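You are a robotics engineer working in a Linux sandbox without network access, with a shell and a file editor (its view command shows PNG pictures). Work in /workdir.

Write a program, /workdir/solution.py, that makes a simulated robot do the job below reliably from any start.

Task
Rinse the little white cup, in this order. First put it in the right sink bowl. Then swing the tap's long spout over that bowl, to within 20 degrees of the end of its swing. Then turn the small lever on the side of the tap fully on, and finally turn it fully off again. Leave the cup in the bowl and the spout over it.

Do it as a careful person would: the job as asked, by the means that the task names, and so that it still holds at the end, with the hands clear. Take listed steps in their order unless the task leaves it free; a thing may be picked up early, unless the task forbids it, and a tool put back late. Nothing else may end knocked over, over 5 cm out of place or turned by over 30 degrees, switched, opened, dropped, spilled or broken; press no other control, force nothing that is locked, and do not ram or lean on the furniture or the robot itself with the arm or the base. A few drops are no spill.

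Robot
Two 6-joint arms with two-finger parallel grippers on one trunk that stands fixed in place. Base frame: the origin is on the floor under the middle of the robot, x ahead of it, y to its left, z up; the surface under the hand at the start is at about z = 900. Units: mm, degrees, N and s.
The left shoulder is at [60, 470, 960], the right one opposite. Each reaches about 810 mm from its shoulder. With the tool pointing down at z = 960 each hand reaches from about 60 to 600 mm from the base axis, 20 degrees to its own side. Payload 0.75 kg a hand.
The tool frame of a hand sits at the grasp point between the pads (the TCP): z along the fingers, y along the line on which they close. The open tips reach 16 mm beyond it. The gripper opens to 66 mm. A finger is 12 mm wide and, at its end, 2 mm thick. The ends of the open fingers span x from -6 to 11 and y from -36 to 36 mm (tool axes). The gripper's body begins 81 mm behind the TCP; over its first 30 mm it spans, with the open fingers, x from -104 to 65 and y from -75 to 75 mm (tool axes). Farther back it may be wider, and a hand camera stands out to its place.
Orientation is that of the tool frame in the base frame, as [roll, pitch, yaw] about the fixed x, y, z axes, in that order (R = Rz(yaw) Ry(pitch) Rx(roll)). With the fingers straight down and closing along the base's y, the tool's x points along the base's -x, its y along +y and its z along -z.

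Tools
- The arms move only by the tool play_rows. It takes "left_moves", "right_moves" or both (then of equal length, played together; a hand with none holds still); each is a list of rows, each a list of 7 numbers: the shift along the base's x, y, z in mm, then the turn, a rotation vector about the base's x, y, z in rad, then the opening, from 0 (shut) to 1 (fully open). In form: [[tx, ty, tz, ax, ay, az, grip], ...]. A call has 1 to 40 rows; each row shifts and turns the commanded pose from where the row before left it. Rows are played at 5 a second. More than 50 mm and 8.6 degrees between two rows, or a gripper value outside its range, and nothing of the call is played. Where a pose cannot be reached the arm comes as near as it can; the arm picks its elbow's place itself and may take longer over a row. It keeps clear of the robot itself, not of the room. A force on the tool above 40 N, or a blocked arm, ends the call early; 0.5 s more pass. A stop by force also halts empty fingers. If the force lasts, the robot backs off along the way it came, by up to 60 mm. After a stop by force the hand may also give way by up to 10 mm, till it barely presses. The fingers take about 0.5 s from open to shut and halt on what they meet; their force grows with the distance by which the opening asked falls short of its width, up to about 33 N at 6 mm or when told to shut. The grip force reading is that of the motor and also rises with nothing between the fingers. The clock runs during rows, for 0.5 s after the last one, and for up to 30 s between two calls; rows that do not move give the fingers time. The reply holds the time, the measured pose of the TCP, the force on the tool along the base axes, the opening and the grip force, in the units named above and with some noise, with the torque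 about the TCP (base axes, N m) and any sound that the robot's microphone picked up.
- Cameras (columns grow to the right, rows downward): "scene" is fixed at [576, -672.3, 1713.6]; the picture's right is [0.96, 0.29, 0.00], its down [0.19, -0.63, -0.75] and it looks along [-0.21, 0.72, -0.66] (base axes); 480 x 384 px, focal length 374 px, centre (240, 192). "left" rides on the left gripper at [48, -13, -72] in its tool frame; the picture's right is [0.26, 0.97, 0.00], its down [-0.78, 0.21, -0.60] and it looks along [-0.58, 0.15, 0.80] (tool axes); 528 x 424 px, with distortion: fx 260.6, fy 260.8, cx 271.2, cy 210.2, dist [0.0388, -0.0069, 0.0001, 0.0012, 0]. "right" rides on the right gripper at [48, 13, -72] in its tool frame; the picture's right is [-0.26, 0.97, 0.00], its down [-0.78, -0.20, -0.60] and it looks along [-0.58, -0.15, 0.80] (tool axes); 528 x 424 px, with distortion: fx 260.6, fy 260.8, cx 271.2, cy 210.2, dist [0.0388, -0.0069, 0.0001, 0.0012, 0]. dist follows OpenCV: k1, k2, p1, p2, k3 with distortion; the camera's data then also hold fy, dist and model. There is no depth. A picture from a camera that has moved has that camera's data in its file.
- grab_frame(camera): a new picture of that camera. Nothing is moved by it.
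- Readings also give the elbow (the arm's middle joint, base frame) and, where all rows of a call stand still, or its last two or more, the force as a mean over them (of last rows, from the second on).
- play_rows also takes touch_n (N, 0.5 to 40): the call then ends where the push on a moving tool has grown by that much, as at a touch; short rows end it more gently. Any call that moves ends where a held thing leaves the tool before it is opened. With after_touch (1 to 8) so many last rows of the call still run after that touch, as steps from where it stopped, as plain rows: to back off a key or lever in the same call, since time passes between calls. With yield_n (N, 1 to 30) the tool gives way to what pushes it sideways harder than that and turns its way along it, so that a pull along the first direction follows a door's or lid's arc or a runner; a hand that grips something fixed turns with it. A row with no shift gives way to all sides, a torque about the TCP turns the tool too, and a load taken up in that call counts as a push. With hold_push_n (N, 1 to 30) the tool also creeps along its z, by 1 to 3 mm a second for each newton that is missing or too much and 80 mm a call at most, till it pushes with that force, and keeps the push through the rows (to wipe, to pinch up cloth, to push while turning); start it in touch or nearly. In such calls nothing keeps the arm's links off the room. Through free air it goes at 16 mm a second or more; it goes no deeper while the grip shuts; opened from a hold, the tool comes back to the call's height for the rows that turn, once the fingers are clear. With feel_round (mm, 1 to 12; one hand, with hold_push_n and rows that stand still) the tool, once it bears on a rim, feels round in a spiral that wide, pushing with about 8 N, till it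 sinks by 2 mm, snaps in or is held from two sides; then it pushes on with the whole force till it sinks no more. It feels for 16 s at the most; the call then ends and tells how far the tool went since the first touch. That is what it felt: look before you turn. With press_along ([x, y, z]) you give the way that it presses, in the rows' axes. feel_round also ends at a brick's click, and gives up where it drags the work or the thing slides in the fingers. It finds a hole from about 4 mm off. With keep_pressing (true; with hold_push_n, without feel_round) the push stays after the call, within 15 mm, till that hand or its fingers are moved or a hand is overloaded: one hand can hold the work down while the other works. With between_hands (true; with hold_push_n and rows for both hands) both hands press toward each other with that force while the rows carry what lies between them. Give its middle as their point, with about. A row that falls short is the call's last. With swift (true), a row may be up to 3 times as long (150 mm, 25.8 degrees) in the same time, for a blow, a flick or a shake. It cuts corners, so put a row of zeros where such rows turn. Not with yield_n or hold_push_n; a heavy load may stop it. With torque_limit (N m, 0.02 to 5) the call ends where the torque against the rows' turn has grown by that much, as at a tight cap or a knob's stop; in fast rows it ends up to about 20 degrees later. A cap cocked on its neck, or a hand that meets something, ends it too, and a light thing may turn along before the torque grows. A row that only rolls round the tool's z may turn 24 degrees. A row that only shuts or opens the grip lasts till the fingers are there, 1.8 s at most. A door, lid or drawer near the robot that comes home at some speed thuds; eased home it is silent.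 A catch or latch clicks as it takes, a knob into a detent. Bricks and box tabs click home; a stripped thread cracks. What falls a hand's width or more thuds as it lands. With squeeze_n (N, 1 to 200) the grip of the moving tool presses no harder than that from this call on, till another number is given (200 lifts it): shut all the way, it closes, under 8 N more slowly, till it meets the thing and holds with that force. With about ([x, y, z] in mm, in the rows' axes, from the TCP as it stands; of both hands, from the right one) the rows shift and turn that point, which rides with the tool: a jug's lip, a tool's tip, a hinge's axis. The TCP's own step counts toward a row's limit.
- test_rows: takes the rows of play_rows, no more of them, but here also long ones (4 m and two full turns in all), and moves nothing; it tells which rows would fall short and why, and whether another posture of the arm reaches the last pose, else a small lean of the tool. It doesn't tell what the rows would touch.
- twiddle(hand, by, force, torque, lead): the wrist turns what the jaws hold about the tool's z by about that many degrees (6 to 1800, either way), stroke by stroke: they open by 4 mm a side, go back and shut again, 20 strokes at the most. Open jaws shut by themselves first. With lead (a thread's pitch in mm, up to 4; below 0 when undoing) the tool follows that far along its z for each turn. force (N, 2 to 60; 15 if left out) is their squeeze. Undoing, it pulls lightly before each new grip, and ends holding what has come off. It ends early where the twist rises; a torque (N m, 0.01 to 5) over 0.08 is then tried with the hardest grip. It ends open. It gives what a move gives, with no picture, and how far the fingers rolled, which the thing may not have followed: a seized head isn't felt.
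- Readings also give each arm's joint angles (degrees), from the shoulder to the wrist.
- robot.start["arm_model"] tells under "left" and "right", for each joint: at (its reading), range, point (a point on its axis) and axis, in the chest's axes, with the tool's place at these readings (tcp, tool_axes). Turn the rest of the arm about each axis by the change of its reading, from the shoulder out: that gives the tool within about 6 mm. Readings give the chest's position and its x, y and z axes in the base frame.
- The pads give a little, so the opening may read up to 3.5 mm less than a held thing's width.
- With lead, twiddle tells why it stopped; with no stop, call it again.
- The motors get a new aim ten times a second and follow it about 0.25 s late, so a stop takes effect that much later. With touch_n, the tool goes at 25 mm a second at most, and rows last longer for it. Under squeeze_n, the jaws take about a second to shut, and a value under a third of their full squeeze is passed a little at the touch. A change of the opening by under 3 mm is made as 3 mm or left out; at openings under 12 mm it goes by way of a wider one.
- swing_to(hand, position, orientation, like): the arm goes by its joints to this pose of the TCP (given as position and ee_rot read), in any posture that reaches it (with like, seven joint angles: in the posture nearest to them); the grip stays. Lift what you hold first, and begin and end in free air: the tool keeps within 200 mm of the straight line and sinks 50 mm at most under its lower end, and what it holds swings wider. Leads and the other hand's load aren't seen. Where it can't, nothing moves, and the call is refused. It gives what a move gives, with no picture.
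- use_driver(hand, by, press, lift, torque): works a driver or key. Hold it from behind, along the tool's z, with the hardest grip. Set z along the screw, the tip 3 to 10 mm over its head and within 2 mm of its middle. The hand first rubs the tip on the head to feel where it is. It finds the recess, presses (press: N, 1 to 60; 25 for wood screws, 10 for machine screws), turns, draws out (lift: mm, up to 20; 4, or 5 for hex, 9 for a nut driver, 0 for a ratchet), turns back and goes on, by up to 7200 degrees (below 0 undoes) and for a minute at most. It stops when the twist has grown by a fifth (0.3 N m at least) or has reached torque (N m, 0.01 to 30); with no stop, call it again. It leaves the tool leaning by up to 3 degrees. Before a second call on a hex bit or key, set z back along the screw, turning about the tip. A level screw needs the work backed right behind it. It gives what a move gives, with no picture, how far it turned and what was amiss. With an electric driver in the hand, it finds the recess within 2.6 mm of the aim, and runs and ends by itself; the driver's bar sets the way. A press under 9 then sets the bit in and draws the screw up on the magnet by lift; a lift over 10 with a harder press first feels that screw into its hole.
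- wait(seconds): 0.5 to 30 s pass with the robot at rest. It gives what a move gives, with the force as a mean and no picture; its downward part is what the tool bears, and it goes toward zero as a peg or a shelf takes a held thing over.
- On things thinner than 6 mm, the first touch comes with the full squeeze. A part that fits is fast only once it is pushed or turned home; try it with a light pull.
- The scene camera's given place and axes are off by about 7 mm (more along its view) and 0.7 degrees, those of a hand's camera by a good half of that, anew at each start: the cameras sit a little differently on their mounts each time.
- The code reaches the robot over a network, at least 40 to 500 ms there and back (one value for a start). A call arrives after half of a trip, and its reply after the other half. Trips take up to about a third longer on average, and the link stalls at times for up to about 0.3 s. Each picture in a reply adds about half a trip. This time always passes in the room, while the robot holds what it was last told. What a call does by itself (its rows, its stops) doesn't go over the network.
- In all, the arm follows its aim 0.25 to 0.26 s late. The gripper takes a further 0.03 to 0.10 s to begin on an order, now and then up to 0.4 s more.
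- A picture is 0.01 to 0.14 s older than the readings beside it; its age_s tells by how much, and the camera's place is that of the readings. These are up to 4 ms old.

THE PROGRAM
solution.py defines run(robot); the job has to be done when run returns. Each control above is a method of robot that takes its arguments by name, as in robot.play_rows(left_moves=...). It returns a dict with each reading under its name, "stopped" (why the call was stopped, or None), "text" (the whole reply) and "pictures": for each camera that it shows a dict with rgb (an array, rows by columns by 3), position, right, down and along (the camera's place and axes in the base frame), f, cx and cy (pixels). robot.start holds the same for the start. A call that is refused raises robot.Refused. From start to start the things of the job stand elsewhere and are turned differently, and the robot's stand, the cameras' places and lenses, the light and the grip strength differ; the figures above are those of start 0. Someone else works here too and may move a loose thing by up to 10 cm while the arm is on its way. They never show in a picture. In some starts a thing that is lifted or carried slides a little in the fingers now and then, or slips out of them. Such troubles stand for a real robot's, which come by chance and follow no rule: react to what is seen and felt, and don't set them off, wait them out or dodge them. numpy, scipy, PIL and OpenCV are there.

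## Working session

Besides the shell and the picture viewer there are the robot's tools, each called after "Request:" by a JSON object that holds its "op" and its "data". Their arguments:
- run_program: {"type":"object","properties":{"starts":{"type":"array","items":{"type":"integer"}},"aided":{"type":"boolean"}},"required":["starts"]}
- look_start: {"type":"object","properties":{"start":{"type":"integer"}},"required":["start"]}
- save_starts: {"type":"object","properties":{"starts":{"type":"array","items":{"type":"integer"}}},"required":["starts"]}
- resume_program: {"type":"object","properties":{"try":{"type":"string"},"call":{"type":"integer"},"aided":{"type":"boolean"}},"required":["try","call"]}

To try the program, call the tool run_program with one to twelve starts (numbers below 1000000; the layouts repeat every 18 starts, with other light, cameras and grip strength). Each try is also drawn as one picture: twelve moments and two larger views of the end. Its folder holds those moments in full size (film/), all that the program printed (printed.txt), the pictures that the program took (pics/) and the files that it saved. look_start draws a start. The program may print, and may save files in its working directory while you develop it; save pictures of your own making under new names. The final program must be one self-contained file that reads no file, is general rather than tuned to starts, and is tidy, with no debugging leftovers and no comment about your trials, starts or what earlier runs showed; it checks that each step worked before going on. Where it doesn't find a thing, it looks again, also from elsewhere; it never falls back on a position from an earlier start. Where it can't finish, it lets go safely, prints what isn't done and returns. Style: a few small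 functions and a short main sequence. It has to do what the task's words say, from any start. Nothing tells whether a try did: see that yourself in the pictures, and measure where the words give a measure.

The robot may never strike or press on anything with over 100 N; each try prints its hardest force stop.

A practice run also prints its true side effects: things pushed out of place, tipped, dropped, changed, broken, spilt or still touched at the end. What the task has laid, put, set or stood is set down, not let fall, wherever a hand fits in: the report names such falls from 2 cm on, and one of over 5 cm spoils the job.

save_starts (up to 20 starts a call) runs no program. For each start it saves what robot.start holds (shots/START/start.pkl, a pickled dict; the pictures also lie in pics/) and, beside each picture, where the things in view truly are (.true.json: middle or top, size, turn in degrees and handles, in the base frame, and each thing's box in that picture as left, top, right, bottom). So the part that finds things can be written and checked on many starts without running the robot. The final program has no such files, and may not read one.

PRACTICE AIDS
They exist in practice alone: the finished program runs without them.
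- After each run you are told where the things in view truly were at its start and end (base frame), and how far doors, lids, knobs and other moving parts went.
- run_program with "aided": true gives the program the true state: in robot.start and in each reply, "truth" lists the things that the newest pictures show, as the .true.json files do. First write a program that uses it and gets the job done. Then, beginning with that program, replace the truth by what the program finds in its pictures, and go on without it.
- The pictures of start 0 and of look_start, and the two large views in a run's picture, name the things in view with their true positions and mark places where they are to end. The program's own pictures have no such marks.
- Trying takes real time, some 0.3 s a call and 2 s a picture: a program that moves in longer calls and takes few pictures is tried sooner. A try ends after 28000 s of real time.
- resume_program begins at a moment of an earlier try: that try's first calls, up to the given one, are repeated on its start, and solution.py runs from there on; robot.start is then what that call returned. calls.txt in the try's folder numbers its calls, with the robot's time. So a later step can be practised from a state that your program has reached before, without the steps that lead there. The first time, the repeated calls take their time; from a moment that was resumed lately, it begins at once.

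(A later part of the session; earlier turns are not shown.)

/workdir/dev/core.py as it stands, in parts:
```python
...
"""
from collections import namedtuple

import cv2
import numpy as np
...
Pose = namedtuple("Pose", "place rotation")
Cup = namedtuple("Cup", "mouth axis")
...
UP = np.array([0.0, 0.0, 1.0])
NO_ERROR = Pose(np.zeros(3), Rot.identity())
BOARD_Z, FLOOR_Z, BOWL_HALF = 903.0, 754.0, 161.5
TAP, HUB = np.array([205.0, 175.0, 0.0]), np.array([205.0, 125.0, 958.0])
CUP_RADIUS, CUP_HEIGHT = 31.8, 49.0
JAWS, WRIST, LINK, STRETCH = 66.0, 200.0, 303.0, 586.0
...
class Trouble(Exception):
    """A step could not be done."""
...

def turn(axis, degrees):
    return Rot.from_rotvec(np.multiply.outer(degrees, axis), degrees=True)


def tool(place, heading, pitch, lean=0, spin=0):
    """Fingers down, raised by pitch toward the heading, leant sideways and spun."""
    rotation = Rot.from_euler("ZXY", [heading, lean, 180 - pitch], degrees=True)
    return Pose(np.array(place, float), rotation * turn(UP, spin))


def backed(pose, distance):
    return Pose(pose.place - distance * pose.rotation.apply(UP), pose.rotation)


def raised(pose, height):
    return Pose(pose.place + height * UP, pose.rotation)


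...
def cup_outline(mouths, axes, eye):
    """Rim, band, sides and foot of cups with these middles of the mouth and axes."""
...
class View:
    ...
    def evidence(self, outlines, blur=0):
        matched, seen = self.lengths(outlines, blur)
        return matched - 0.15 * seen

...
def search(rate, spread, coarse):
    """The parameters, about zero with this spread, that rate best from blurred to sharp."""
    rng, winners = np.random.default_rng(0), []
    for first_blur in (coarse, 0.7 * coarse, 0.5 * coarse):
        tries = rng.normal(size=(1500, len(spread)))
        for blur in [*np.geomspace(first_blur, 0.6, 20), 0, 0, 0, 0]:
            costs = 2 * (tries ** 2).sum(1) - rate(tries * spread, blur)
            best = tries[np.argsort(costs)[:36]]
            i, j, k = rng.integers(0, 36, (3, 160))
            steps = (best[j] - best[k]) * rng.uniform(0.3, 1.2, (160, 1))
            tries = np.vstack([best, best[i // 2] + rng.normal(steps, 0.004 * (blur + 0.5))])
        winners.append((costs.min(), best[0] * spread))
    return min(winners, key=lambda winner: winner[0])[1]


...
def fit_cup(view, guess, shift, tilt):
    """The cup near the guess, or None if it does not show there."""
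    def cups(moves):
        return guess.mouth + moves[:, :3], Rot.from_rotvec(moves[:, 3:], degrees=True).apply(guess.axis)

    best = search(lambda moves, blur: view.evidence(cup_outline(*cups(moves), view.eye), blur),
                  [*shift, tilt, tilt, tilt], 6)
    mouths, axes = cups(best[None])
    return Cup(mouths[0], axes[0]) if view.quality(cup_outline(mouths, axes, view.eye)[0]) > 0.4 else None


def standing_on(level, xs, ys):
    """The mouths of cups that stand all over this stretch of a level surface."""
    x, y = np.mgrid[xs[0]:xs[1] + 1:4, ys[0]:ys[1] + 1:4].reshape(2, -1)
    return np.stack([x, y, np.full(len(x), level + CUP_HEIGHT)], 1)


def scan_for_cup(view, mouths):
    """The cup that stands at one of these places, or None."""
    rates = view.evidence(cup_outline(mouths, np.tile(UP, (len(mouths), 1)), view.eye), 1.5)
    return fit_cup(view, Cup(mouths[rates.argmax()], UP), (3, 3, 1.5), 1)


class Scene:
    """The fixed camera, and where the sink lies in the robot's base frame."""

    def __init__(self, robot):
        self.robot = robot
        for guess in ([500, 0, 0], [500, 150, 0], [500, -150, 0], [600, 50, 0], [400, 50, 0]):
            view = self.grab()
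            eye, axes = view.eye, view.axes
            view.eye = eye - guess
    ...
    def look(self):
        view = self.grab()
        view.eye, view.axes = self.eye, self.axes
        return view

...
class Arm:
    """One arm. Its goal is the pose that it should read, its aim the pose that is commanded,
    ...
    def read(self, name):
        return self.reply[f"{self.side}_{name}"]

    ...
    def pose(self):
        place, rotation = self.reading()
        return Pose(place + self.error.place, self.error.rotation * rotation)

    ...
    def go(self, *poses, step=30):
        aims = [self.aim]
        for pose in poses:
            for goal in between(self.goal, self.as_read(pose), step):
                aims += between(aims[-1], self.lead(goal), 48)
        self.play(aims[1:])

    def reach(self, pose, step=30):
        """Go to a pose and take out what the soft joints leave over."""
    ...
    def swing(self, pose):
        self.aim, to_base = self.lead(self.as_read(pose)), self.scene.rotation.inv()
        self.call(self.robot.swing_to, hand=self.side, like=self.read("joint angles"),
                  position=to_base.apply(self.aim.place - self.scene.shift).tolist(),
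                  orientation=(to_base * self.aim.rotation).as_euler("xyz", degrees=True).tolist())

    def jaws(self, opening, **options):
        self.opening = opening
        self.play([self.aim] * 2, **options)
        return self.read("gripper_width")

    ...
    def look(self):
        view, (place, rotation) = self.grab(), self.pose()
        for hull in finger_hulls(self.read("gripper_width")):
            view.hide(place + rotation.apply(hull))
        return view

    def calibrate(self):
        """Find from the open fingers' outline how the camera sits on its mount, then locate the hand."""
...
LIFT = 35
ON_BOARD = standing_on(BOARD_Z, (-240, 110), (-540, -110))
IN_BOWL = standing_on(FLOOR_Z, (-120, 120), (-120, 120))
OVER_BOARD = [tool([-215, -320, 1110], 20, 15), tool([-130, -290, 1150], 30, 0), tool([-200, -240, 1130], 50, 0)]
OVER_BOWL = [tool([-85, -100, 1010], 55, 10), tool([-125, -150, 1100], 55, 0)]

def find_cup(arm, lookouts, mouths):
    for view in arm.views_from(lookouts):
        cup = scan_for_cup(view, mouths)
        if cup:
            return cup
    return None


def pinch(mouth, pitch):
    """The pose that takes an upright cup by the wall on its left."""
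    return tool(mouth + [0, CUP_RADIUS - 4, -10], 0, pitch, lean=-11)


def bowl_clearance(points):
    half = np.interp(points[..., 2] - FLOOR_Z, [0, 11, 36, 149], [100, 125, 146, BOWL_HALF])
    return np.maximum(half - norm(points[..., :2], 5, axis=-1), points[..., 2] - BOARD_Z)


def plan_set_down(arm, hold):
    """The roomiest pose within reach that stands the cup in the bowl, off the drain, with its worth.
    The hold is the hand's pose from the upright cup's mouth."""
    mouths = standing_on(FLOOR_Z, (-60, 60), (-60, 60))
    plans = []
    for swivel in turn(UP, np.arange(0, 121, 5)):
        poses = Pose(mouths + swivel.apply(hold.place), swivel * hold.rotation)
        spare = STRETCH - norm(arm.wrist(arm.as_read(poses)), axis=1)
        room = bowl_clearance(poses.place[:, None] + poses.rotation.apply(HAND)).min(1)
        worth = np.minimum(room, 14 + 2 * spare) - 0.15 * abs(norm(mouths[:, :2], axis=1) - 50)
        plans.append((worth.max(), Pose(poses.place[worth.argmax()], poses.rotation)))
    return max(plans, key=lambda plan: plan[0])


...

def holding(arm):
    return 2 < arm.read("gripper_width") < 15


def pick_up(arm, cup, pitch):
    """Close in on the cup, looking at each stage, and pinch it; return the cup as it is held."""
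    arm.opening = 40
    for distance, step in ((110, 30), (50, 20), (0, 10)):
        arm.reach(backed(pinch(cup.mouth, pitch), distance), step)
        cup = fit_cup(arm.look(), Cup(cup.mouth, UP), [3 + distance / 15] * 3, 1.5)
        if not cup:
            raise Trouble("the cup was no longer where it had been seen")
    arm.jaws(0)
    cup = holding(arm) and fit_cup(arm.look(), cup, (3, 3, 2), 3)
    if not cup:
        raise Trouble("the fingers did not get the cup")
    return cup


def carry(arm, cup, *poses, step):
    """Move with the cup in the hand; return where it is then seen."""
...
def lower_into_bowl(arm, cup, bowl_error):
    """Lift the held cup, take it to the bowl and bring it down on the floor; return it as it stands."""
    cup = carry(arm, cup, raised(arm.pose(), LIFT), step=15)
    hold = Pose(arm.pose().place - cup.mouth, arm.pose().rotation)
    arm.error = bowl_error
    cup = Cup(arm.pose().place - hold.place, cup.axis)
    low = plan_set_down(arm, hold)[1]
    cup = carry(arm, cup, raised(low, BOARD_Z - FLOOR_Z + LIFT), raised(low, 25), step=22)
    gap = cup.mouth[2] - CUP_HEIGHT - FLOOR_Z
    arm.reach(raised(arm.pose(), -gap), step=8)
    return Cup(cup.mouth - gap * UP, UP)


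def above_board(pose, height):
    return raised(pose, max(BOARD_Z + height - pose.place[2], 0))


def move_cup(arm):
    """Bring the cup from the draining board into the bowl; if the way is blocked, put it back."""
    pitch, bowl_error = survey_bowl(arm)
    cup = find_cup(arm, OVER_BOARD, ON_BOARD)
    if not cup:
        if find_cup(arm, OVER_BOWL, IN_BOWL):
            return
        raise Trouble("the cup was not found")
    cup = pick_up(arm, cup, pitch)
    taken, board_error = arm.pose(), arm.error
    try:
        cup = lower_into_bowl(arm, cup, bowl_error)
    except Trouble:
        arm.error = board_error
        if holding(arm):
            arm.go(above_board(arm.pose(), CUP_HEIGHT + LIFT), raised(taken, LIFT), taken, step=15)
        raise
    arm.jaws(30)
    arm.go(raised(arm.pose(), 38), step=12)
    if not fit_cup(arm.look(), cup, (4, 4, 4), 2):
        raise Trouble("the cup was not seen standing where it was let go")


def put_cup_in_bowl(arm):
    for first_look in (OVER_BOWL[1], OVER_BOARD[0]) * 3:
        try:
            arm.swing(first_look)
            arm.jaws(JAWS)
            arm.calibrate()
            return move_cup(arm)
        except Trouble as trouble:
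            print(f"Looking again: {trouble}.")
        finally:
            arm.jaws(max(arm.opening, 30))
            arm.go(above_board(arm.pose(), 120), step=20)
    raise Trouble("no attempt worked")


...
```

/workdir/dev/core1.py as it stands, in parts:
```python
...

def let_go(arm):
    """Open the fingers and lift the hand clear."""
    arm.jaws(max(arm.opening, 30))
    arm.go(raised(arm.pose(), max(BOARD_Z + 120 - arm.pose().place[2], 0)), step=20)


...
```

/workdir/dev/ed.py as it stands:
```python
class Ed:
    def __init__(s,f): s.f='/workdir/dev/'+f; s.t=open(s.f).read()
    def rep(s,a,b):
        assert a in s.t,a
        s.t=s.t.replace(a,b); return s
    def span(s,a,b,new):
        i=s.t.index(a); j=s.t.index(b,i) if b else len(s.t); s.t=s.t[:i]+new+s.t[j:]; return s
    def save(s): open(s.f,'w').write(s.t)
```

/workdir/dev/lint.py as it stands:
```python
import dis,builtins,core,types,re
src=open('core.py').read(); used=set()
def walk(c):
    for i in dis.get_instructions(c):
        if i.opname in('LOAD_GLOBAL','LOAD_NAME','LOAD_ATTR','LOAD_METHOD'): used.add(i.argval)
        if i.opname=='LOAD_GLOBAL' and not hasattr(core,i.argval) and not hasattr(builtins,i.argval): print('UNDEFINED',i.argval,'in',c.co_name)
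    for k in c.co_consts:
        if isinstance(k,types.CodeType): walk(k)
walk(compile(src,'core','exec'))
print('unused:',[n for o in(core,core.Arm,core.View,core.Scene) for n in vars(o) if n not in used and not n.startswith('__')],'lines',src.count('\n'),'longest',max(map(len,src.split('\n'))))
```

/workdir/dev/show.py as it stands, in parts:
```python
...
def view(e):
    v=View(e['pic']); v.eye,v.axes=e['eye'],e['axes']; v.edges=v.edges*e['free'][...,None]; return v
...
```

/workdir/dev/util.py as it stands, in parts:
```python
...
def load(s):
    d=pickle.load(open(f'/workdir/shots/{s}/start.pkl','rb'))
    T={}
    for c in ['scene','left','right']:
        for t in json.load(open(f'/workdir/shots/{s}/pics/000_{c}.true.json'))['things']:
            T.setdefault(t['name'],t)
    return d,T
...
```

```bash
cd /workdir/dev && cp core.py core_v19.py && python - <<'EOF'
from ed import Ed
e=Ed('core.py')
e.rep('[*shift, tilt, tilt, tilt], 6)','[*shift, tilt, tilt, 8], 6)')
e.span('def standing_on','class Scene','''def grid(xs, ys, z):
    x, y = np.mgrid[xs[0]:xs[1] + 1:4, ys[0]:ys[1] + 1:4].reshape(2, -1)
    return np.stack([x, y, np.full(len(x), z)], 1)


def scan_for_cup(view, places):
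    """The cup that stands, or else has fallen over, at one of these places; or None."""
    rests = [(1, CUP_HEIGHT * UP, UP)]
    rests += [(0.85, 22.6 * UP + CUP_HEIGHT / 2 * axis, axis)
              for axis in turn(UP, np.arange(0, 360, 20)).apply([0.949, 0, 0.316])]
    guesses = []
    for weight, mouth, axis in rests:
        rates = view.evidence(cup_outline(places + mouth, np.tile(axis, (len(places), 1)), view.eye), 1.5)
        guesses.append((weight * rates.max(), Cup(places[rates.argmax()] + mouth, axis)))
    return fit_cup(view, max(guesses, key=itemgetter(0))[1], (3, 3, 1.5), 1)


''')
e.rep('from collections import namedtuple\n','from collections import namedtuple\nfrom operator import itemgetter\n')
e.rep('key=lambda winner: winner[0]','key=itemgetter(0)').rep('key=lambda plan: plan[0]','key=itemgetter(0)')
e.span('ON_BOARD =','OVER_BOARD =','''ON_BOARD, IN_BOWL = grid((-228, 110), (-540, -140), BOARD_Z), grid((-120, 120), (-120, 120), FLOOR_Z)
''')
e.rep('def find_cup(arm, lookouts, mouths):','def find_cup(arm, lookouts, places):').rep('scan_for_cup(view, mouths)','scan_for_cup(view, places)')
e.span('def pinch(','def bowl_clearance','''def upright(cup):
    return cup.axis[2] > 0.7


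def pinch(mouth, pitch):
    return tool(mouth + [6, CUP_RADIUS - 4, -10], 0, pitch, lean=-11)


def cup_grasp(cup, pitch):
    """The pose that takes an upright cup by the wall on its left, or a fallen one round its waist."""
    if upright(cup):
        return pinch(cup.mouth, pitch)
    return tool(cup.mouth - CUP_HEIGHT / 2 * cup.axis, np.degrees(np.arctan2(cup.axis[1], cup.axis[0])), 0)


''')
e.rep('standing_on(FLOOR_Z, (-60, 60), (-60, 60))','grid((-60, 60), (-60, 60), FLOOR_Z + CUP_HEIGHT)')
e.span('def holding(','        if not cup:\n            raise Trouble("the cup was no longer','''def holding(arm):
    return arm.opening == 0 and arm.read("gripper_width") > 2


def let_go(arm):
    if arm.opening == 0:
        arm.jaws(min(arm.read("gripper_width") + 26, JAWS))


def pick_up(arm, cup, pitch):
    """Come down on the cup, looking at each stage, and grip it; return the cup as it is held."""
    arm.opening = 40 if upright(cup) else JAWS
    for back, height, step in ((85, 32, 30), (10, 32, 20), (0, 0, 10)):
        arm.reach(raised(backed(cup_grasp(cup, pitch), back), height), step)
        cup = fit_cup(arm.look(), cup, [3 + (back + height) / 15] * 3, 1.5)
''')
e.span('    hold = Pose(arm.pose().place - cup.mouth','def above_board','''    offset = arm.pose().place - cup.mouth
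    hold = Pose(offset, arm.pose().rotation) if upright(cup) else tool(-CUP_HEIGHT / 2 * UP, 0, 45)
    arm.error = bowl_error
    cup = Cup(arm.pose().place - offset, cup.axis)
    low = plan_set_down(arm, hold)[1]
    cup = carry(arm, cup, raised(low, BOARD_Z - FLOOR_Z + LIFT), raised(low, 25), step=22)
    foot = cup.mouth - CUP_HEIGHT * cup.axis
    arm.reach(raised(arm.pose(), FLOOR_Z - foot[2] + FOOT_RADIUS * norm(cup.axis[:2])), step=8)
    return Cup(np.append(foot[:2], FLOOR_Z + CUP_HEIGHT), UP)


''')
e.rep('CUP_RADIUS, CUP_HEIGHT = 31.8, 49.0','CUP_RADIUS, FOOT_RADIUS, CUP_HEIGHT = 31.8, 13.0, 49.0')
e.rep('    arm.jaws(30)\n','    let_go(arm)\n').rep('arm.jaws(max(arm.opening, 30))','let_go(arm)')
e.save()
EOF
python lint.py; cat > t32.py <<'EOF'
from show import *
import pickle
print(pickle.load(open(glob.glob('/workdir/shots/*/start.pkl')[0],'rb'))['arm_model']['right']['range'])
class A(Arm):
    def __init__(s,sink): s.shoulder=np.array([60,-470,960.])-sink; s.error=NO_ERROR
for sink in([490,55,0],[540,55,0],[540,105,0]):
    a=A(np.array(sink))
    for name,f in(('pinch',lambda p:pinch(np.zeros(3),p)),('waist',lambda p:tool(-24.5*UP,0,p))):
        print(sink,name,[(p,round(plan_set_down(a,f(p))[0])) for p in range(25,56,5)])
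EOF
python t32.py
```

```text
unused: ['run'] lines 705 longest 119
[[-175.0, 175.0], [-104.0, 70.0], [0.0, 0.0], [2.0, 178.0], [-175.0, 175.0], [-105.0, 126.0], [-175.0, 175.0]]
[490, 55, 0] pinch [(25, 39), (30, 42), (35, 43), (40, 40), (45, 37), (50, 34), (55, 32)]
[490, 55, 0] waist [(25, 32), (30, 33), (35, 36), (40, 34), (45, 32), (50, 32), (55, 28)]
[540, 55, 0] pinch [(25, 21), (30, 25), (35, 28), (40, 29), (45, 25), (50, 19), (55, 13)]
[540, 55, 0] waist [(25, 20), (30, 20), (35, 21), (40, 19), (45, 18), (50, 14), (55, 12)]
[540, 105, 0] pinch [(25, -1), (30, 5), (35, 7), (40, 12), (45, 10), (50, 5), (55, -3)]
[540, 105, 0] waist [(25, -4), (30, 2), (35, 6), (40, 7), (45, 2), (50, 1), (55, -9)]
```

```bash
cd /workdir/dev && python - <<'EOF'
from ed import Ed
e=Ed('core.py')
e.rep('cup.axis[0])), 0)','cup.axis[0])), -8)').rep('UP, 0, 45)','UP, 0, 40)').save()
EOF
cat > tipped.py <<'EOF'

def _run(robot):
    scene=Scene(robot); arm=Arm(robot,'right',scene)
    arm.swing(OVER_BOARD[0]); arm.calibrate(); cup=find_cup(arm,OVER_BOARD,ON_BOARD)
    h=int(robot.start['pictures']['scene']['rgb'].astype(int).sum())%360
    if 225<h<315: h-=90
    print('TIP',h); d=turn(UP,h).apply([1,0,0]); arm.opening=3
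    p=tool(cup.mouth+4*UP,20,10)
    arm.reach(raised(p,60)); arm.reach(p,15); arm.go(Pose(p.place+50*d-8*UP,p.rotation),Pose(p.place+65*d-8*UP,p.rotation),step=6); arm.go(raised(arm.pose(),100))
    arm.swing(arm.home)
    put_cup_in_bowl(arm); scene.look(); arm.swing(OVER_BOWL[0]); arm.look()
EOF
cat core.py wrap.py > ../solution.py; python lint.py
```

```text
unused: ['run'] lines 705 longest 119
```

Request:
{"op": "run_program", "data": {"starts": [49]}}

```text
start 49: the program ran to its end; ended at 189 s after 112 calls; force stops 0; side effects: none; picture: runs/021_start49/film.png
truly, at the start (base frame, mm): kahawa cup middle [488.0, -137.0, 927.0], turned -125.0 degrees; sink right top [540.0, 105.0, 754.0], turned -90.0 degrees; sink swivel spout middle [680.0, 291.0, 1136.0], turned to -10.0 degrees (shut -50.0, open 50.0); sink tap lever middle [745.0, 231.0, 969.0], turned to 0.0 degrees (shut 0.0, open 50.0); microwave door middle [429.0, -545.0, 1021.0], turned to 0.0 degrees (shut 0.0, open 100.0); microwave power middle [281.0, -671.0, 1040.0], turned to 100.0 degrees (shut 0.0, open 100.0); microwave timer middle [281.0, -671.0, 965.0], turned to 0.0 degrees (shut 0.0, open 180.0); microwave middle [507.0, -673.0, 1017.0], turned -134.0 degrees; tea glass middle [577.0, -230.0, 943.0], turned -90.0 degrees; sandwich maker plug middle [290.0, 833.0, 921.0], turned 142.0 degrees
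truly, at the end (base frame, mm): kahawa cup middle [549.0, 55.0, 778.0], turned -60.0 degrees; sink right top [540.0, 105.0, 754.0], turned -90.0 degrees; sink swivel spout middle [701.0, 231.0, 1136.0], turned to 48.2 degrees (shut -50.0, open 50.0); sink tap lever middle [745.0, 231.0, 969.0], turned to -0.0 degrees (shut 0.0, open 50.0); microwave door middle [429.0, -545.0, 1021.0], turned to 0.0 degrees (shut 0.0, open 100.0); microwave timer middle [281.0, -671.0, 965.0], turned to 0.0 degrees (shut 0.0, open 180.0); microwave middle [507.0, -673.0, 1017.0], turned -134.0 degrees; tea glass middle [577.0, -230.0, 943.0], turned -90.0 degrees; sandwich maker plug middle [290.0, 833.0, 921.0], turned 142.0 degrees
truly, parts that move: sink swivel spout turns from -50 (shut) to 50 (open) degrees: -10 at the start, -10 to 48.2 on the way, 48.2 at the end; sink tap lever turns from 0 (shut) to 50 (open) degrees: 0 at the start, 0 to 50 on the way, -0 at the end; microwave door turns from 0 (shut) to 100 (open) degrees: 0 at the start, 0 to 0 on the way, 0 at the end; microwave power turns from 0 (shut) to 100 (open) degrees: 100 at the start, 100 to 100 on the way, 100 at the end; microwave timer turns from 0 (shut) to 180 (open) degrees: 0 at the start, 0 to 0 on the way, 0 at the end
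```

```bash
cd /workdir/dev && ./q 21; ./p 21 | sed -n 8,32p; cat core.py wrap.py tipped.py > ../solution.py
```

```text
== 021_start49 r[3.2 2.6 4.5] l[-0.3 7. -1.6] pitch 40
 loc 54 54 57 61 65 69 62 58 70 70 57 54 66 56 51 68 68 55 50 68 69 | cup 49 61 61 55 55 64 60 52
  S-7.0 (05 07 34) S48.0 (14 28 31) L0.0 (43) L48.0 (45) L50.0 (43) L49.5 (43) L0.0 (49) S48.5 (19 28 37)
locate #7 ([-3 -4 -1] R[0.8 3.5 0.1]) q 0.54 
pitch 40
 #8 r t14 [-214 -318 1108] e[1 2 -2] s462 F16 w66 g0 J[-10 82 29] 
locate #9 ([-7 -15 2] R[2.5 4.4 1.3]) q 0.57 
cup #9 ([-50 -243 952] [0.01 -0.01 1.]) q 0.49 
 #10 r t21 [-99 -202 1036] e[0 1 -3] s530 F21 w40 g0 J[-45 76 64] 
cup #11 ([-54 -237 959] [0.05 -0.04 1.]) q 0.61 
 #12 r t23 [-56 -208 987] e[-2 -1 -2] s529 F17 w40 g0 J[-46 68 65] 
cup #13 ([-53 -240 958] [0.02 -0.02 1.]) q 0.61 held [20 -25 28][-0.63 -0.21 -0.74]
 #14 r t26 [-49 -212 946] e[-2 0 -2] s519 F7 w40 g0 J[-48 64 70] 
cup #15 ([-53 -240 957] [0.04 -0.03 1.]) q 0.55 held [0 -30 -6][-0.65 -0.23 -0.72]
 #16 r t28 [-48 -213 947] e[-1 -1 -2] s519 F9 w7 g34 J[-49 64 69] 
cup #17 ([-51 -234 957] [-0.08 0.02 1.]) q 0.55 held [-2 -22 -7][-0.56 -0.18 -0.81]
 #18 r t31 [-48 -211 973] e[0 2 -9] s529 F10 w7 g33 J[-47 67 65] 
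cup #19 ([-53 -231 984] [-0.09 0.03 1.]) q 0.64 held [-1 -22 -9][-0.55 -0.18 -0.82]
 #20 r t36 [-10 -30 812] e[0 -1 -5] s585 F30 w7 g33 J[-16 35 0] 
cup #21 ([7 -45 822] [-0.02 -0.05 1.]) q 0.60 held [-1 -24 -6][-0.56 -0.21 -0.8]
 #22 r t38 [-9 -30 790] e[0 1 -3] s587 F34 w7 g33 J[-16 35 1] 
 #23 r t39 [-11 -32 790] e[-1 -1 -6] s586 F37 w7 g33 J[-16 34 0] 
 #24 r t40 [-9 -30 796] e[0 0 -3] s587 F33 w7 g34 J[-16 35 1] 
 #25 r t42 [-9 -30 796] e[0 0 -3] s587 F19 w33 g0 J[-16 35 1] 
 #26 r t44 [-8 -31 829] e[1 1 -4] s587 F17 w33 g0 J[-15 38 -1] 
cup #27 ([10 -43 802] [-0. 0.01 1.]) q 0.52 held [19 -16 26][-0.6 -0.2 -0.77]
 #28 r t47 [-32 -59 1018] e[0 2 -5] s589 F8 w33 g0 J[-11 57 -6] 
 #29 r t49 [-21 -109 1063] e[-1 1 -7] s530 F25 w33 g0 J[41 33 -53] 
```

Request:
{"op": "run_program", "data": {"starts": [49,38,41,44], "aided": true}}

```text
start 49: the program ran to its end; ended at 168 s after 73 calls; force stops 0; side effects: none; picture: runs/022_start49/film.png
truly, at the start (base frame, mm): kahawa cup middle [488.0, -137.0, 927.0], turned -125.0 degrees; sink right top [540.0, 105.0, 754.0], turned -90.0 degrees; sink swivel spout middle [680.0, 291.0, 1136.0], turned to -10.0 degrees (shut -50.0, open 50.0); sink tap lever middle [745.0, 231.0, 969.0], turned to 0.0 degrees (shut 0.0, open 50.0); microwave door middle [429.0, -545.0, 1021.0], turned to 0.0 degrees (shut 0.0, open 100.0); microwave power middle [281.0, -671.0, 1040.0], turned to 100.0 degrees (shut 0.0, open 100.0); microwave timer middle [281.0, -671.0, 965.0], turned to 0.0 degrees (shut 0.0, open 180.0); microwave middle [507.0, -673.0, 1017.0], turned -134.0 degrees; tea glass middle [577.0, -230.0, 943.0], turned -90.0 degrees; sandwich maker plug middle [290.0, 833.0, 921.0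], turned 142.0 degrees
truly, at the end (base frame, mm): kahawa cup middle [456.0, -150.0, 926.0], turned -91.0 degrees; sink right top [540.0, 105.0, 754.0], turned -90.0 degrees; sink swivel spout middle [680.0, 291.0, 1136.0], turned to -10.0 degrees (shut -50.0, open 50.0); sink tap lever middle [745.0, 231.0, 969.0], turned to 0.0 degrees (shut 0.0, open 50.0); tea glass middle [577.0, -230.0, 943.0], turned -90.0 degrees; dish rack middle [736.0, -240.0, 1054.0], turned -90.0 degrees; white plate middle [738.0, -189.0, 1168.0], turned 0.0 degrees; white plate middle [738.0, -223.0, 1168.0], turned 0.0 degrees; white plate middle [738.0, -257.0, 1168.0], turned 0.0 degrees; white plate middle [738.0, -291.0, 1168.0], turned 0.0 degrees; white plate middle [738.0, -325.0, 1168.0], turned 0.0 degrees; sandwich maker plug middle [290.0, 833.0, 921.0], turned 142.0 degrees
truly, parts that move: sink swivel spout turns from -50 (shut) to 50 (open) degrees: -10 at the start, -10 to -10 on the way, -10 at the end; sink tap lever turns from 0 (shut) to 50 (open) degrees: 0 at the start, 0 to 0 on the way, 0 at the end; microwave door turns from 0 (shut) to 100 (open) degrees: 0 at the start, 0 to 0 on the way, 0 at the end; microwave power turns from 0 (shut) to 100 (open) degrees: 100 at the start, 100 to 100 on the way, 100 at the end; microwave timer turns from 0 (shut) to 180 (open) degrees: 0 at the start, 0 to 0 on the way, 0 at the end

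start 38: the program ran to its end; ended at 154 s after 71 calls; force stops 0; side effects: none; picture: runs/022_start38/film.png
truly, at the start (base frame, mm): kahawa cup middle [419.0, -175.0, 927.0], turned 7.0 degrees; sink right top [490.0, 55.0, 754.0], turned -90.0 degrees; sink swivel spout middle [630.0, 241.0, 1136.0], turned to -10.0 degrees (shut -50.0, open 50.0); sink tap lever middle [695.0, 181.0, 969.0], turned to 0.0 degrees (shut 0.0, open 50.0); microwave door middle [379.0, -595.0, 1021.0], turned to 0.0 degrees (shut 0.0, open 100.0); microwave timer middle [231.0, -721.0, 965.0], turned to 0.0 degrees (shut 0.0, open 180.0); microwave middle [457.0, -723.0, 1017.0], turned -134.0 degrees; sandwich maker plug middle [240.0, 783.0, 921.0], turned 142.0 degrees; white plate middle [688.0, -375.0, 1168.0], turned 0.0 degrees; white plate middle [688.0, -341.0, 1168.0], turned 0.0 degrees; flask stopper middle [528.0, 815.0, 1142.0], turned -30.0 degrees; white plate middle [688.0, -307.0, 1168.0], turned 0.0 degrees; white plate middle [688.0, -273.0, 1168.0], turned 0.0 degrees; dish rack middle [686.0, -290.0, 1054.0], turned -90.0 degrees; vacuum flask middle [543.0, 806.0, 1011.0], turned -30.0 degrees
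truly, at the end (base frame, mm): kahawa cup middle [351.0, -215.0, 926.0], turned -31.0 degrees; sink right top [490.0, 55.0, 754.0], turned -90.0 degrees; sink swivel spout middle [630.0, 241.0, 1136.0], turned to -10.0 degrees (shut -50.0, open 50.0); sink tap lever middle [695.0, 181.0, 969.0], turned to 0.0 degrees (shut 0.0, open 50.0); tea glass middle [516.0, -280.0, 943.0], turned -90.0 degrees; dish rack middle [686.0, -290.0, 1054.0], turned -90.0 degrees; microwave door middle [379.0, -595.0, 1021.0], turned to 0.0 degrees (shut 0.0, open 100.0); white plate middle [688.0, -239.0, 1168.0], turned 0.0 degrees; white plate middle [688.0, -273.0, 1168.0], turned 0.0 degrees; white plate middle [688.0, -307.0, 1168.0], turned 0.0 degrees; sandwich maker plug middle [240.0, 783.0, 921.0], turned 142.0 degrees; white plate middle [688.0, -341.0, 1168.0], turned 0.0 degrees; white plate middle [688.0, -375.0, 1168.0], turned 0.0 degrees; flask stopper middle [528.0, 815.0, 1142.0], turned -30.0 degrees; vacuum flask middle [543.0, 806.0, 1011.0], turned -30.0 degrees
truly, parts that move: sink swivel spout turns from -50 (shut) to 50 (open) degrees: -10 at the start, -10 to -10 on the way, -10 at the end; sink tap lever turns from 0 (shut) to 50 (open) degrees: 0 at the start, 0 to 0 on the way, 0 at the end; microwave door turns from 0 (shut) to 100 (open) degrees: 0 at the start, 0 to 0 on the way, 0 at the end; microwave timer turns from 0 (shut) to 180 (open) degrees: 0 at the start, 0 to 0 on the way, 0 at the end

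start 41: the program ran to its end; ended at 177 s after 86 calls; force stops 0; side effects: none; picture: runs/022_start41/film.png
truly, at the start (base frame, mm): kahawa cup middle [451.0, -182.0, 927.0], turned -49.0 degrees; sink right top [540.0, 55.0, 754.0], turned -90.0 degrees; sink swivel spout middle [680.0, 241.0, 1136.0], turned to -10.0 degrees (shut -50.0, open 50.0); sink tap lever middle [745.0, 181.0, 969.0], turned to 0.0 degrees (shut 0.0, open 50.0); microwave door middle [429.0, -595.0, 1021.0], turned to 0.0 degrees (shut 0.0, open 100.0); tea glass middle [390.0, -407.0, 943.0], turned -90.0 degrees; microwave timer middle [281.0, -721.0, 965.0], turned to 0.0 degrees (shut 0.0, open 180.0); microwave middle [507.0, -723.0, 1017.0], turned -134.0 degrees; sandwich maker plug middle [290.0, 783.0, 921.0], turned 142.0 degrees; flask stopper middle [578.0, 815.0, 1142.0], turned -30.0 degrees; white plate middle [738.0, -375.0, 1168.0], turned 0.0 degrees
truly, at the end (base frame, mm): kahawa cup middle [507.0, -173.0, 926.0], turned -77.0 degrees; sink right top [540.0, 55.0, 754.0], turned -90.0 degrees; sink swivel spout middle [680.0, 241.0, 1136.0], turned to -10.0 degrees (shut -50.0, open 50.0); sink tap lever middle [745.0, 181.0, 969.0], turned to 0.0 degrees (shut 0.0, open 50.0); white plate middle [738.0, -239.0, 1168.0], turned 0.0 degrees; dish rack middle [736.0, -290.0, 1054.0], turned -90.0 degrees; white plate middle [738.0, -273.0, 1168.0], turned 0.0 degrees; sandwich maker plug middle [290.0, 783.0, 921.0], turned 142.0 degrees; white plate middle [738.0, -307.0, 1168.0], turned 0.0 degrees; white plate middle [738.0, -341.0, 1168.0], turned 0.0 degrees; white plate middle [738.0, -375.0, 1168.0], turned 0.0 degrees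; flask stopper middle [578.0, 815.0, 1142.0], turned -30.0 degrees
truly, parts that move: sink swivel spout turns from -50 (shut) to 50 (open) degrees: -10 at the start, -10 to -10 on the way, -10 at the end; sink tap lever turns from 0 (shut) to 50 (open) degrees: 0 at the start, 0 to 0 on the way, 0 at the end; microwave door turns from 0 (shut) to 100 (open) degrees: 0 at the start, 0 to 0 on the way, 0 at the end; microwave timer turns from 0 (shut) to 180 (open) degrees: 0 at the start, 0 to 0 on the way, 0 at the end

start 44: the program ran to its end; ended at 172 s after 84 calls; force stops 0; side effects: none; picture: runs/022_start44/film.png
truly, at the start (base frame, mm): kahawa cup middle [410.0, -275.0, 927.0], turned -38.0 degrees; sink right top [490.0, 55.0, 754.0], turned -90.0 degrees; sink swivel spout middle [630.0, 241.0, 1136.0], turned to -10.0 degrees (shut -50.0, open 50.0); sink tap lever middle [695.0, 181.0, 969.0], turned to 0.0 degrees (shut 0.0, open 50.0); microwave door middle [379.0, -595.0, 1021.0], turned to 0.0 degrees (shut 0.0, open 100.0); tea glass middle [340.0, -386.0, 943.0], turned -90.0 degrees; microwave power middle [231.0, -721.0, 1040.0], turned to 100.0 degrees (shut 0.0, open 100.0); microwave timer middle [231.0, -721.0, 965.0], turned to 0.0 degrees (shut 0.0, open 180.0); microwave middle [457.0, -723.0, 1017.0], turned -134.0 degrees; sandwich maker plug middle [240.0, 783.0, 921.0], turned 142.0 degrees; white plate middle [688.0, -375.0, 1168.0], turned 0.0 degrees; white plate middle [688.0, -341.0, 1168.0], turned 0.0 degrees; flask stopper middle [528.0, 815.0, 1142.0], turned -30.0 degrees; white plate middle [688.0, -307.0, 1168.0], turned 0.0 degrees; white plate middle [688.0, -273.0, 1168.0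], turned 0.0 degrees; dish rack middle [686.0, -290.0, 1054.0], turned -90.0 degrees
truly, at the end (base frame, mm): kahawa cup middle [378.0, -293.0, 926.0], turned -55.0 degrees; sink right top [490.0, 55.0, 754.0], turned -90.0 degrees; sink swivel spout middle [630.0, 241.0, 1136.0], turned to -10.0 degrees (shut -50.0, open 50.0); sink tap lever middle [695.0, 181.0, 969.0], turned to 0.0 degrees (shut 0.0, open 50.0); tea glass middle [340.0, -386.0, 943.0], turned -90.0 degrees; microwave door middle [379.0, -595.0, 1021.0], turned to 0.0 degrees (shut 0.0, open 100.0); dish rack middle [686.0, -290.0, 1054.0], turned -90.0 degrees; white plate middle [688.0, -307.0, 1168.0], turned 0.0 degrees; white plate middle [688.0, -273.0, 1168.0], turned 0.0 degrees; white plate middle [688.0, -341.0, 1168.0], turned 0.0 degrees; white plate middle [688.0, -239.0, 1168.0], turned 0.0 degrees; white plate middle [688.0, -375.0, 1168.0], turned 0.0 degrees; sandwich maker plug middle [240.0, 783.0, 921.0], turned 142.0 degrees; flask stopper middle [528.0, 815.0, 1142.0], turned -30.0 degrees; vacuum flask middle [543.0, 806.0, 1011.0], turned -30.0 degrees
truly, parts that move: sink swivel spout turns from -50 (shut) to 50 (open) degrees: -10 at the start, -10 to -10 on the way, -10 at the end; sink tap lever turns from 0 (shut) to 50 (open) degrees: 0 at the start, 0 to 0 on the way, 0 at the end; microwave door turns from 0 (shut) to 100 (open) degrees: 0 at the start, 0 to 0 on the way, 0 at the end; microwave power turns from 0 (shut) to 100 (open) degrees: 100 at the start, 100 to 100 on the way, 100 at the end; microwave timer turns from 0 (shut) to 180 (open) degrees: 0 at the start, 0 to 0 on the way, 0 at the end
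```

```bash
cd /workdir/dev && for s in 49 38 41 44; do W=260 ./p 22 $s | grep TIP;  W=260 ./p 22 $s | sed -n '/^pitch/,$p' | head -12 | tail -9; done; python - <<'EOF'
import pickle
for s in (49,41):
  for m in pickle.load(open(f'/workdir/runs/022_start{s}/moves.pkl','rb')):
    if 'reach' in m['text']: print(m['text'][:700]); break
EOF
```

```text
TIP 213
cup #21 ([-109 -266 934] [-0.73 -0.6 0.32]) q 0.44 
 #22 r t47 [-104 -264 1045] e[0 0 0] s538 F21 w66 g0 J[-5 84 175] right hand out of reach, approached as far as the arm can: row 22 (row 22: joint 6 at its end (1 is at the shoulder); short by 7.0 mm and 8.0 degrees) 
Looking again: the right hand was stopped on its way.
 #23 r t48 [-104 -264 1045] e[0 0 0] s538 F17 w66 g0 J[-5 84 175] 
 #24 r t51 [-215 -320 1107] e[0 0 -3] s466 F17 w66 g0 J[-13 82 32] 
 #25 r t53 [-215 -320 1107] e[0 0 -3] s466 F15 w66 g0 J[-13 82 32] 
locate #27 ([-7 -14 1] R[2.2 4.4 1.]) q 0.55 
mount right [3.3 2.3 4.3]
 #28 r t59 [-36 -53 989] e[-1 -2 -4] s586 F30 w66 g0 J[-10 52 -10] 
TIP 216
cup #19 ([-163 -283 933] [-0.75 -0.57 0.33]) q 0.42 
 #20 r t42 [-159 -282 1045] e[0 0 0] s435 F13 w66 g0 J[0 77 175] right hand out of reach, approached as far as the arm can: row 21 (row 21: joint 6 at its end (1 is at the shoulder); short by 3.0 mm and 4.0 degrees) 
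Looking again: the right hand was stopped on its way.
 #21 r t43 [-159 -282 1045] e[0 0 0] s436 F12 w66 g0 J[0 77 175] 
 #22 r t46 [-215 -320 1108] e[0 0 -2] s419 F13 w66 g0 J[-7 82 32] 
 #23 r t47 [-215 -320 1108] e[0 0 -2] s418 F14 w66 g0 J[-7 82 32] 
locate #25 ([22 1 0] R[-2.1 0.7 0.8]) q 0.51 
mount right [1.4 0.6 0.1]
 #26 r t52 [-3 -26 991] e[0 0 -2] s587 F29 w66 g0 J[-10 64 -2] 
TIP 355
cup #19 ([-48 -227 952] [-0.01 0. 1.]) q 0.41 
 #20 r t42 [-91 -188 1040] e[0 -2 -2] s514 F19 w40 g0 J[-36 72 54] 
cup #21 NONE near [-48 -227 952] q 0.34 
Looking again: the cup was no longer where it had been seen.
 #22 r t44 [-91 -188 1039] e[-1 0 -1] s514 F18 w40 g0 J[-35 72 54] 
 #23 r t45 [-214 -318 1108] e[1 2 -2] s445 F15 w40 g0 J[-6 82 19] 
 #24 r t46 [-214 -319 1108] e[1 1 -2] s444 F14 w66 g0 J[-6 82 19] 
locate #26 ([-11 -3 2] R[0.7 1.4 -2.9]) q 0.57 
mount right [2.8 1.3 4.]
TIP 220
cup #20 ([-131 -362 933] [-0.79 -0.53 0.29]) q 0.54 
 #21 r t44 [-123 -357 1042] e[-1 -2 0] s424 F4 w66 g0 J[2 77 173] 
cup #22 ([-126 -360 940] [-0.85 -0.46 0.24]) q 0.67 
 #23 r t46 [-113 -354 1002] e[0 0 0] s407 F8 w66 g0 J[3 69 175] right hand out of reach, approached as far as the arm can: row 3 (row 3: joint 6 at its end (1 is at the shoulder); short by 9.0 mm and 1.0 degrees) 
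Looking again: the right hand was stopped on its way.
 #24 r t47 [-114 -355 1015] e[-1 -1 -8] s417 F9 w66 g0 J[3 73 175] 
 #25 r t50 [-215 -320 1106] e[0 0 -4] s421 F8 w66 g0 J[-6 84 28] 
 #26 r t51 [-215 -320 1106] e[0 0 -4] s421 F7 w66 g0 J[-6 84 28] 
locate #28 ([20 -14 1] R[-1.3 -0.3 -0.9]) q 0.54 
time: 47.4
left_position: [300.1, 470.2, 1158.2]
left_ee_rot: [179.8, -0.5, 179.8]
left_contact_force: [-0.1, 0.3, 0.1]
left_wrist_torque: [-0.03, 0.04, -0.02]
left_gripper_width: 66.1
left_grip_force: 0.0
left_joint angles: [0.1, -19.2, 0.0, 90.8, -0.2, 109.0, -0.2]
left_elbow: [17.0, 470.0, 1263.1]
right_position: [435.3, -150.0, 1042.1]
right_ee_rot: [173.9, -8.7, 48.0]
right_contact_force: [-14.9, -13.0, -6.4]
right_wrist_torque: [-0.15, 0.04, 0.02]
right_gripper_width: 66.1
right_grip_force: 0.0
right_joint angles: [42.6, 20.6, 0.0, 65.9, -5.3, 84.2, 175.2]
right_elbow: [179.1, -361.2, 1220.1]
right hand out of reach, approached as far as the arm can: row 22 (row 22: joint 6 at its end 
```

```bash
cd /workdir/dev && python - <<'EOF'
from ed import Ed
e=Ed('core.py')
e.span('def cup_grasp','def bowl_clearance','''def cup_grasp(arm, cup, pitch):
    """The pose that takes an upright cup by the wall on its left, or a fallen one round its waist."""
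    if upright(cup):
        return pinch(cup.mouth, pitch)
    ahead = bearing(cup.mouth - arm.shoulder)
    twist = np.clip(bearing(turn(UP, -ahead).apply(cup.axis)), -162, 162)
    return tool(cup.mouth - CUP_HEIGHT / 2 * cup.axis, ahead + twist, -8)


''')
e.rep('def turn(axis','''def bearing(v):
    return np.degrees(np.arctan2(v[1], v[0]))


def turn(axis''')
e.rep('cup_grasp(cup, pitch), back)','cup_grasp(arm, cup, pitch), back)')
e.rep('''    arm.opening = 40 if upright(cup) else JAWS
''','''    if upright(cup):
        arm.opening = 40
    else:
        arm.swing(raised(cup_grasp(arm, cup, pitch), 140))
''')
e.rep('from operator','from itertools import permutations\nfrom operator')
e.rep('def move_cup(arm):','def move_cup(arm, lookouts):').rep('find_cup(arm, OVER_BOARD, ON_BOARD)','find_cup(arm, lookouts, ON_BOARD)').rep('return move_cup(arm)','return move_cup(arm, lookouts)')
e.rep('for first_look in (OVER_BOWL[1], OVER_BOARD[0]) * 3:','for first_look, lookouts in zip((OVER_BOWL[1], OVER_BOARD[0]) * 3, permutations(OVER_BOARD)):')
e.save()
EOF
python lint.py; cat core.py wrap.py tipped.py > ../solution.py
```

```text
unused: ['run'] lines 715 longest 119
```

Request:
{"op": "run_program", "data": {"starts": [49,41,44], "aided": true}}

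```text
start 49: the program ran to its end; ended at 78 s after 41 calls; force stops 0; side effects: none; picture: runs/023_start49/film.png
truly, at the start (base frame, mm): kahawa cup middle [488.0, -137.0, 927.0], turned -125.0 degrees; sink right top [540.0, 105.0, 754.0], turned -90.0 degrees; sink swivel spout middle [680.0, 291.0, 1136.0], turned to -10.0 degrees (shut -50.0, open 50.0); sink tap lever middle [745.0, 231.0, 969.0], turned to 0.0 degrees (shut 0.0, open 50.0); microwave door middle [429.0, -545.0, 1021.0], turned to 0.0 degrees (shut 0.0, open 100.0); microwave power middle [281.0, -671.0, 1040.0], turned to 100.0 degrees (shut 0.0, open 100.0); microwave timer middle [281.0, -671.0, 965.0], turned to 0.0 degrees (shut 0.0, open 180.0); microwave middle [507.0, -673.0, 1017.0], turned -134.0 degrees; tea glass middle [577.0, -230.0, 943.0], turned -90.0 degrees; sandwich maker plug middle [290.0, 833.0, 921.0], turned 142.0 degrees
truly, at the end (base frame, mm): kahawa cup middle [550.0, 46.0, 778.0], turned -60.0 degrees; sink right top [540.0, 105.0, 754.0], turned -90.0 degrees; sink swivel spout middle [680.0, 291.0, 1136.0], turned to -10.0 degrees (shut -50.0, open 50.0); sink tap lever middle [745.0, 231.0, 969.0], turned to 0.0 degrees (shut 0.0, open 50.0); tea glass middle [577.0, -230.0, 943.0], turned -90.0 degrees; dish rack middle [736.0, -240.0, 1054.0], turned -90.0 degrees; white plate middle [738.0, -189.0, 1168.0], turned 0.0 degrees; white plate middle [738.0, -223.0, 1168.0], turned 0.0 degrees; white plate middle [738.0, -257.0, 1168.0], turned 0.0 degrees; sandwich maker plug middle [290.0, 833.0, 921.0], turned 142.0 degrees; white plate middle [738.0, -291.0, 1168.0], turned 0.0 degrees
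truly, parts that move: sink swivel spout turns from -50 (shut) to 50 (open) degrees: -10 at the start, -10 to -10 on the way, -10 at the end; sink tap lever turns from 0 (shut) to 50 (open) degrees: 0 at the start, 0 to 0 on the way, 0 at the end; microwave door turns from 0 (shut) to 100 (open) degrees: 0 at the start, 0 to 0 on the way, 0 at the end; microwave power turns from 0 (shut) to 100 (open) degrees: 100 at the start, 100 to 100 on the way, 100 at the end; microwave timer turns from 0 (shut) to 180 (open) degrees: 0 at the start, 0 to 0 on the way, 0 at the end

start 41: the program ran to its end; ended at 170 s after 85 calls; force stops 0; side effects: none; picture: runs/023_start41/film.png
truly, at the start (base frame, mm): kahawa cup middle [451.0, -182.0, 927.0], turned -49.0 degrees; sink right top [540.0, 55.0, 754.0], turned -90.0 degrees; sink swivel spout middle [680.0, 241.0, 1136.0], turned to -10.0 degrees (shut -50.0, open 50.0); sink tap lever middle [745.0, 181.0, 969.0], turned to 0.0 degrees (shut 0.0, open 50.0); microwave door middle [429.0, -595.0, 1021.0], turned to 0.0 degrees (shut 0.0, open 100.0); tea glass middle [390.0, -407.0, 943.0], turned -90.0 degrees; microwave timer middle [281.0, -721.0, 965.0], turned to 0.0 degrees (shut 0.0, open 180.0); microwave middle [507.0, -723.0, 1017.0], turned -134.0 degrees; sandwich maker plug middle [290.0, 783.0, 921.0], turned 142.0 degrees; flask stopper middle [578.0, 815.0, 1142.0], turned -30.0 degrees; white plate middle [738.0, -375.0, 1168.0], turned 0.0 degrees
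truly, at the end (base frame, mm): kahawa cup middle [513.0, -174.0, 926.0], turned -77.0 degrees; sink right top [540.0, 55.0, 754.0], turned -90.0 degrees; sink swivel spout middle [680.0, 241.0, 1136.0], turned to -10.0 degrees (shut -50.0, open 50.0); sink tap lever middle [745.0, 181.0, 969.0], turned to 0.0 degrees (shut 0.0, open 50.0); dish rack middle [736.0, -290.0, 1054.0], turned -90.0 degrees; white plate middle [738.0, -239.0, 1168.0], turned 0.0 degrees; white plate middle [738.0, -273.0, 1168.0], turned 0.0 degrees; white plate middle [738.0, -307.0, 1168.0], turned 0.0 degrees; white plate middle [738.0, -341.0, 1168.0], turned 0.0 degrees; sandwich maker plug middle [290.0, 783.0, 921.0], turned 142.0 degrees; white plate middle [738.0, -375.0, 1168.0], turned 0.0 degrees; flask stopper middle [578.0, 815.0, 1142.0], turned -30.0 degrees
truly, parts that move: sink swivel spout turns from -50 (shut) to 50 (open) degrees: -10 at the start, -10 to -10 on the way, -10 at the end; sink tap lever turns from 0 (shut) to 50 (open) degrees: 0 at the start, 0 to 0 on the way, 0 at the end; microwave door turns from 0 (shut) to 100 (open) degrees: 0 at the start, 0 to 0 on the way, 0 at the end; microwave timer turns from 0 (shut) to 180 (open) degrees: 0 at the start, 0 to 0 on the way, 0 at the end

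start 44: the program ran to its end; ended at 77 s after 43 calls; force stops 0; side effects: none; picture: runs/023_start44/film.png
truly, at the start (base frame, mm): kahawa cup middle [410.0, -275.0, 927.0], turned -38.0 degrees; sink right top [490.0, 55.0, 754.0], turned -90.0 degrees; sink swivel spout middle [630.0, 241.0, 1136.0], turned to -10.0 degrees (shut -50.0, open 50.0); sink tap lever middle [695.0, 181.0, 969.0], turned to 0.0 degrees (shut 0.0, open 50.0); microwave door middle [379.0, -595.0, 1021.0], turned to 0.0 degrees (shut 0.0, open 100.0); tea glass middle [340.0, -386.0, 943.0], turned -90.0 degrees; microwave power middle [231.0, -721.0, 1040.0], turned to 100.0 degrees (shut 0.0, open 100.0); microwave timer middle [231.0, -721.0, 965.0], turned to 0.0 degrees (shut 0.0, open 180.0); microwave middle [457.0, -723.0, 1017.0], turned -134.0 degrees; sandwich maker plug middle [240.0, 783.0, 921.0], turned 142.0 degrees; white plate middle [688.0, -375.0, 1168.0], turned 0.0 degrees; white plate middle [688.0, -341.0, 1168.0], turned 0.0 degrees; flask stopper middle [528.0, 815.0, 1142.0], turned -30.0 degrees; white plate middle [688.0, -307.0, 1168.0], turned 0.0 degrees; white plate middle [688.0, -273.0, 1168.0], turned 0.0 degrees; dish rack middle [686.0, -290.0, 1054.0], turned -90.0 degrees
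truly, at the end (base frame, mm): kahawa cup middle [520.0, 40.0, 778.0], turned 142.0 degrees; sink right top [490.0, 55.0, 754.0], turned -90.0 degrees; sink swivel spout middle [630.0, 241.0, 1136.0], turned to -10.0 degrees (shut -50.0, open 50.0); sink tap lever middle [695.0, 181.0, 969.0], turned to 0.0 degrees (shut 0.0, open 50.0); dish rack middle [686.0, -290.0, 1054.0], turned -90.0 degrees; white plate middle [688.0, -239.0, 1168.0], turned 0.0 degrees; sandwich maker plug middle [240.0, 783.0, 921.0], turned 142.0 degrees; white plate middle [688.0, -273.0, 1168.0], turned 0.0 degrees; flask stopper middle [528.0, 815.0, 1142.0], turned -30.0 degrees; white plate middle [688.0, -307.0, 1168.0], turned 0.0 degrees; white plate middle [688.0, -341.0, 1168.0], turned 0.0 degrees; vacuum flask middle [543.0, 806.0, 1011.0], turned -30.0 degrees
truly, parts that move: sink swivel spout turns from -50 (shut) to 50 (open) degrees: -10 at the start, -10 to -10 on the way, -10 at the end; sink tap lever turns from 0 (shut) to 50 (open) degrees: 0 at the start, 0 to 0 on the way, 0 at the end; microwave door turns from 0 (shut) to 100 (open) degrees: 0 at the start, 0 to 0 on the way, 0 at the end; microwave power turns from 0 (shut) to 100 (open) degrees: 100 at the start, 100 to 100 on the way, 100 at the end; microwave timer turns from 0 (shut) to 180 (open) degrees: 0 at the start, 0 to 0 on the way, 0 at the end
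```

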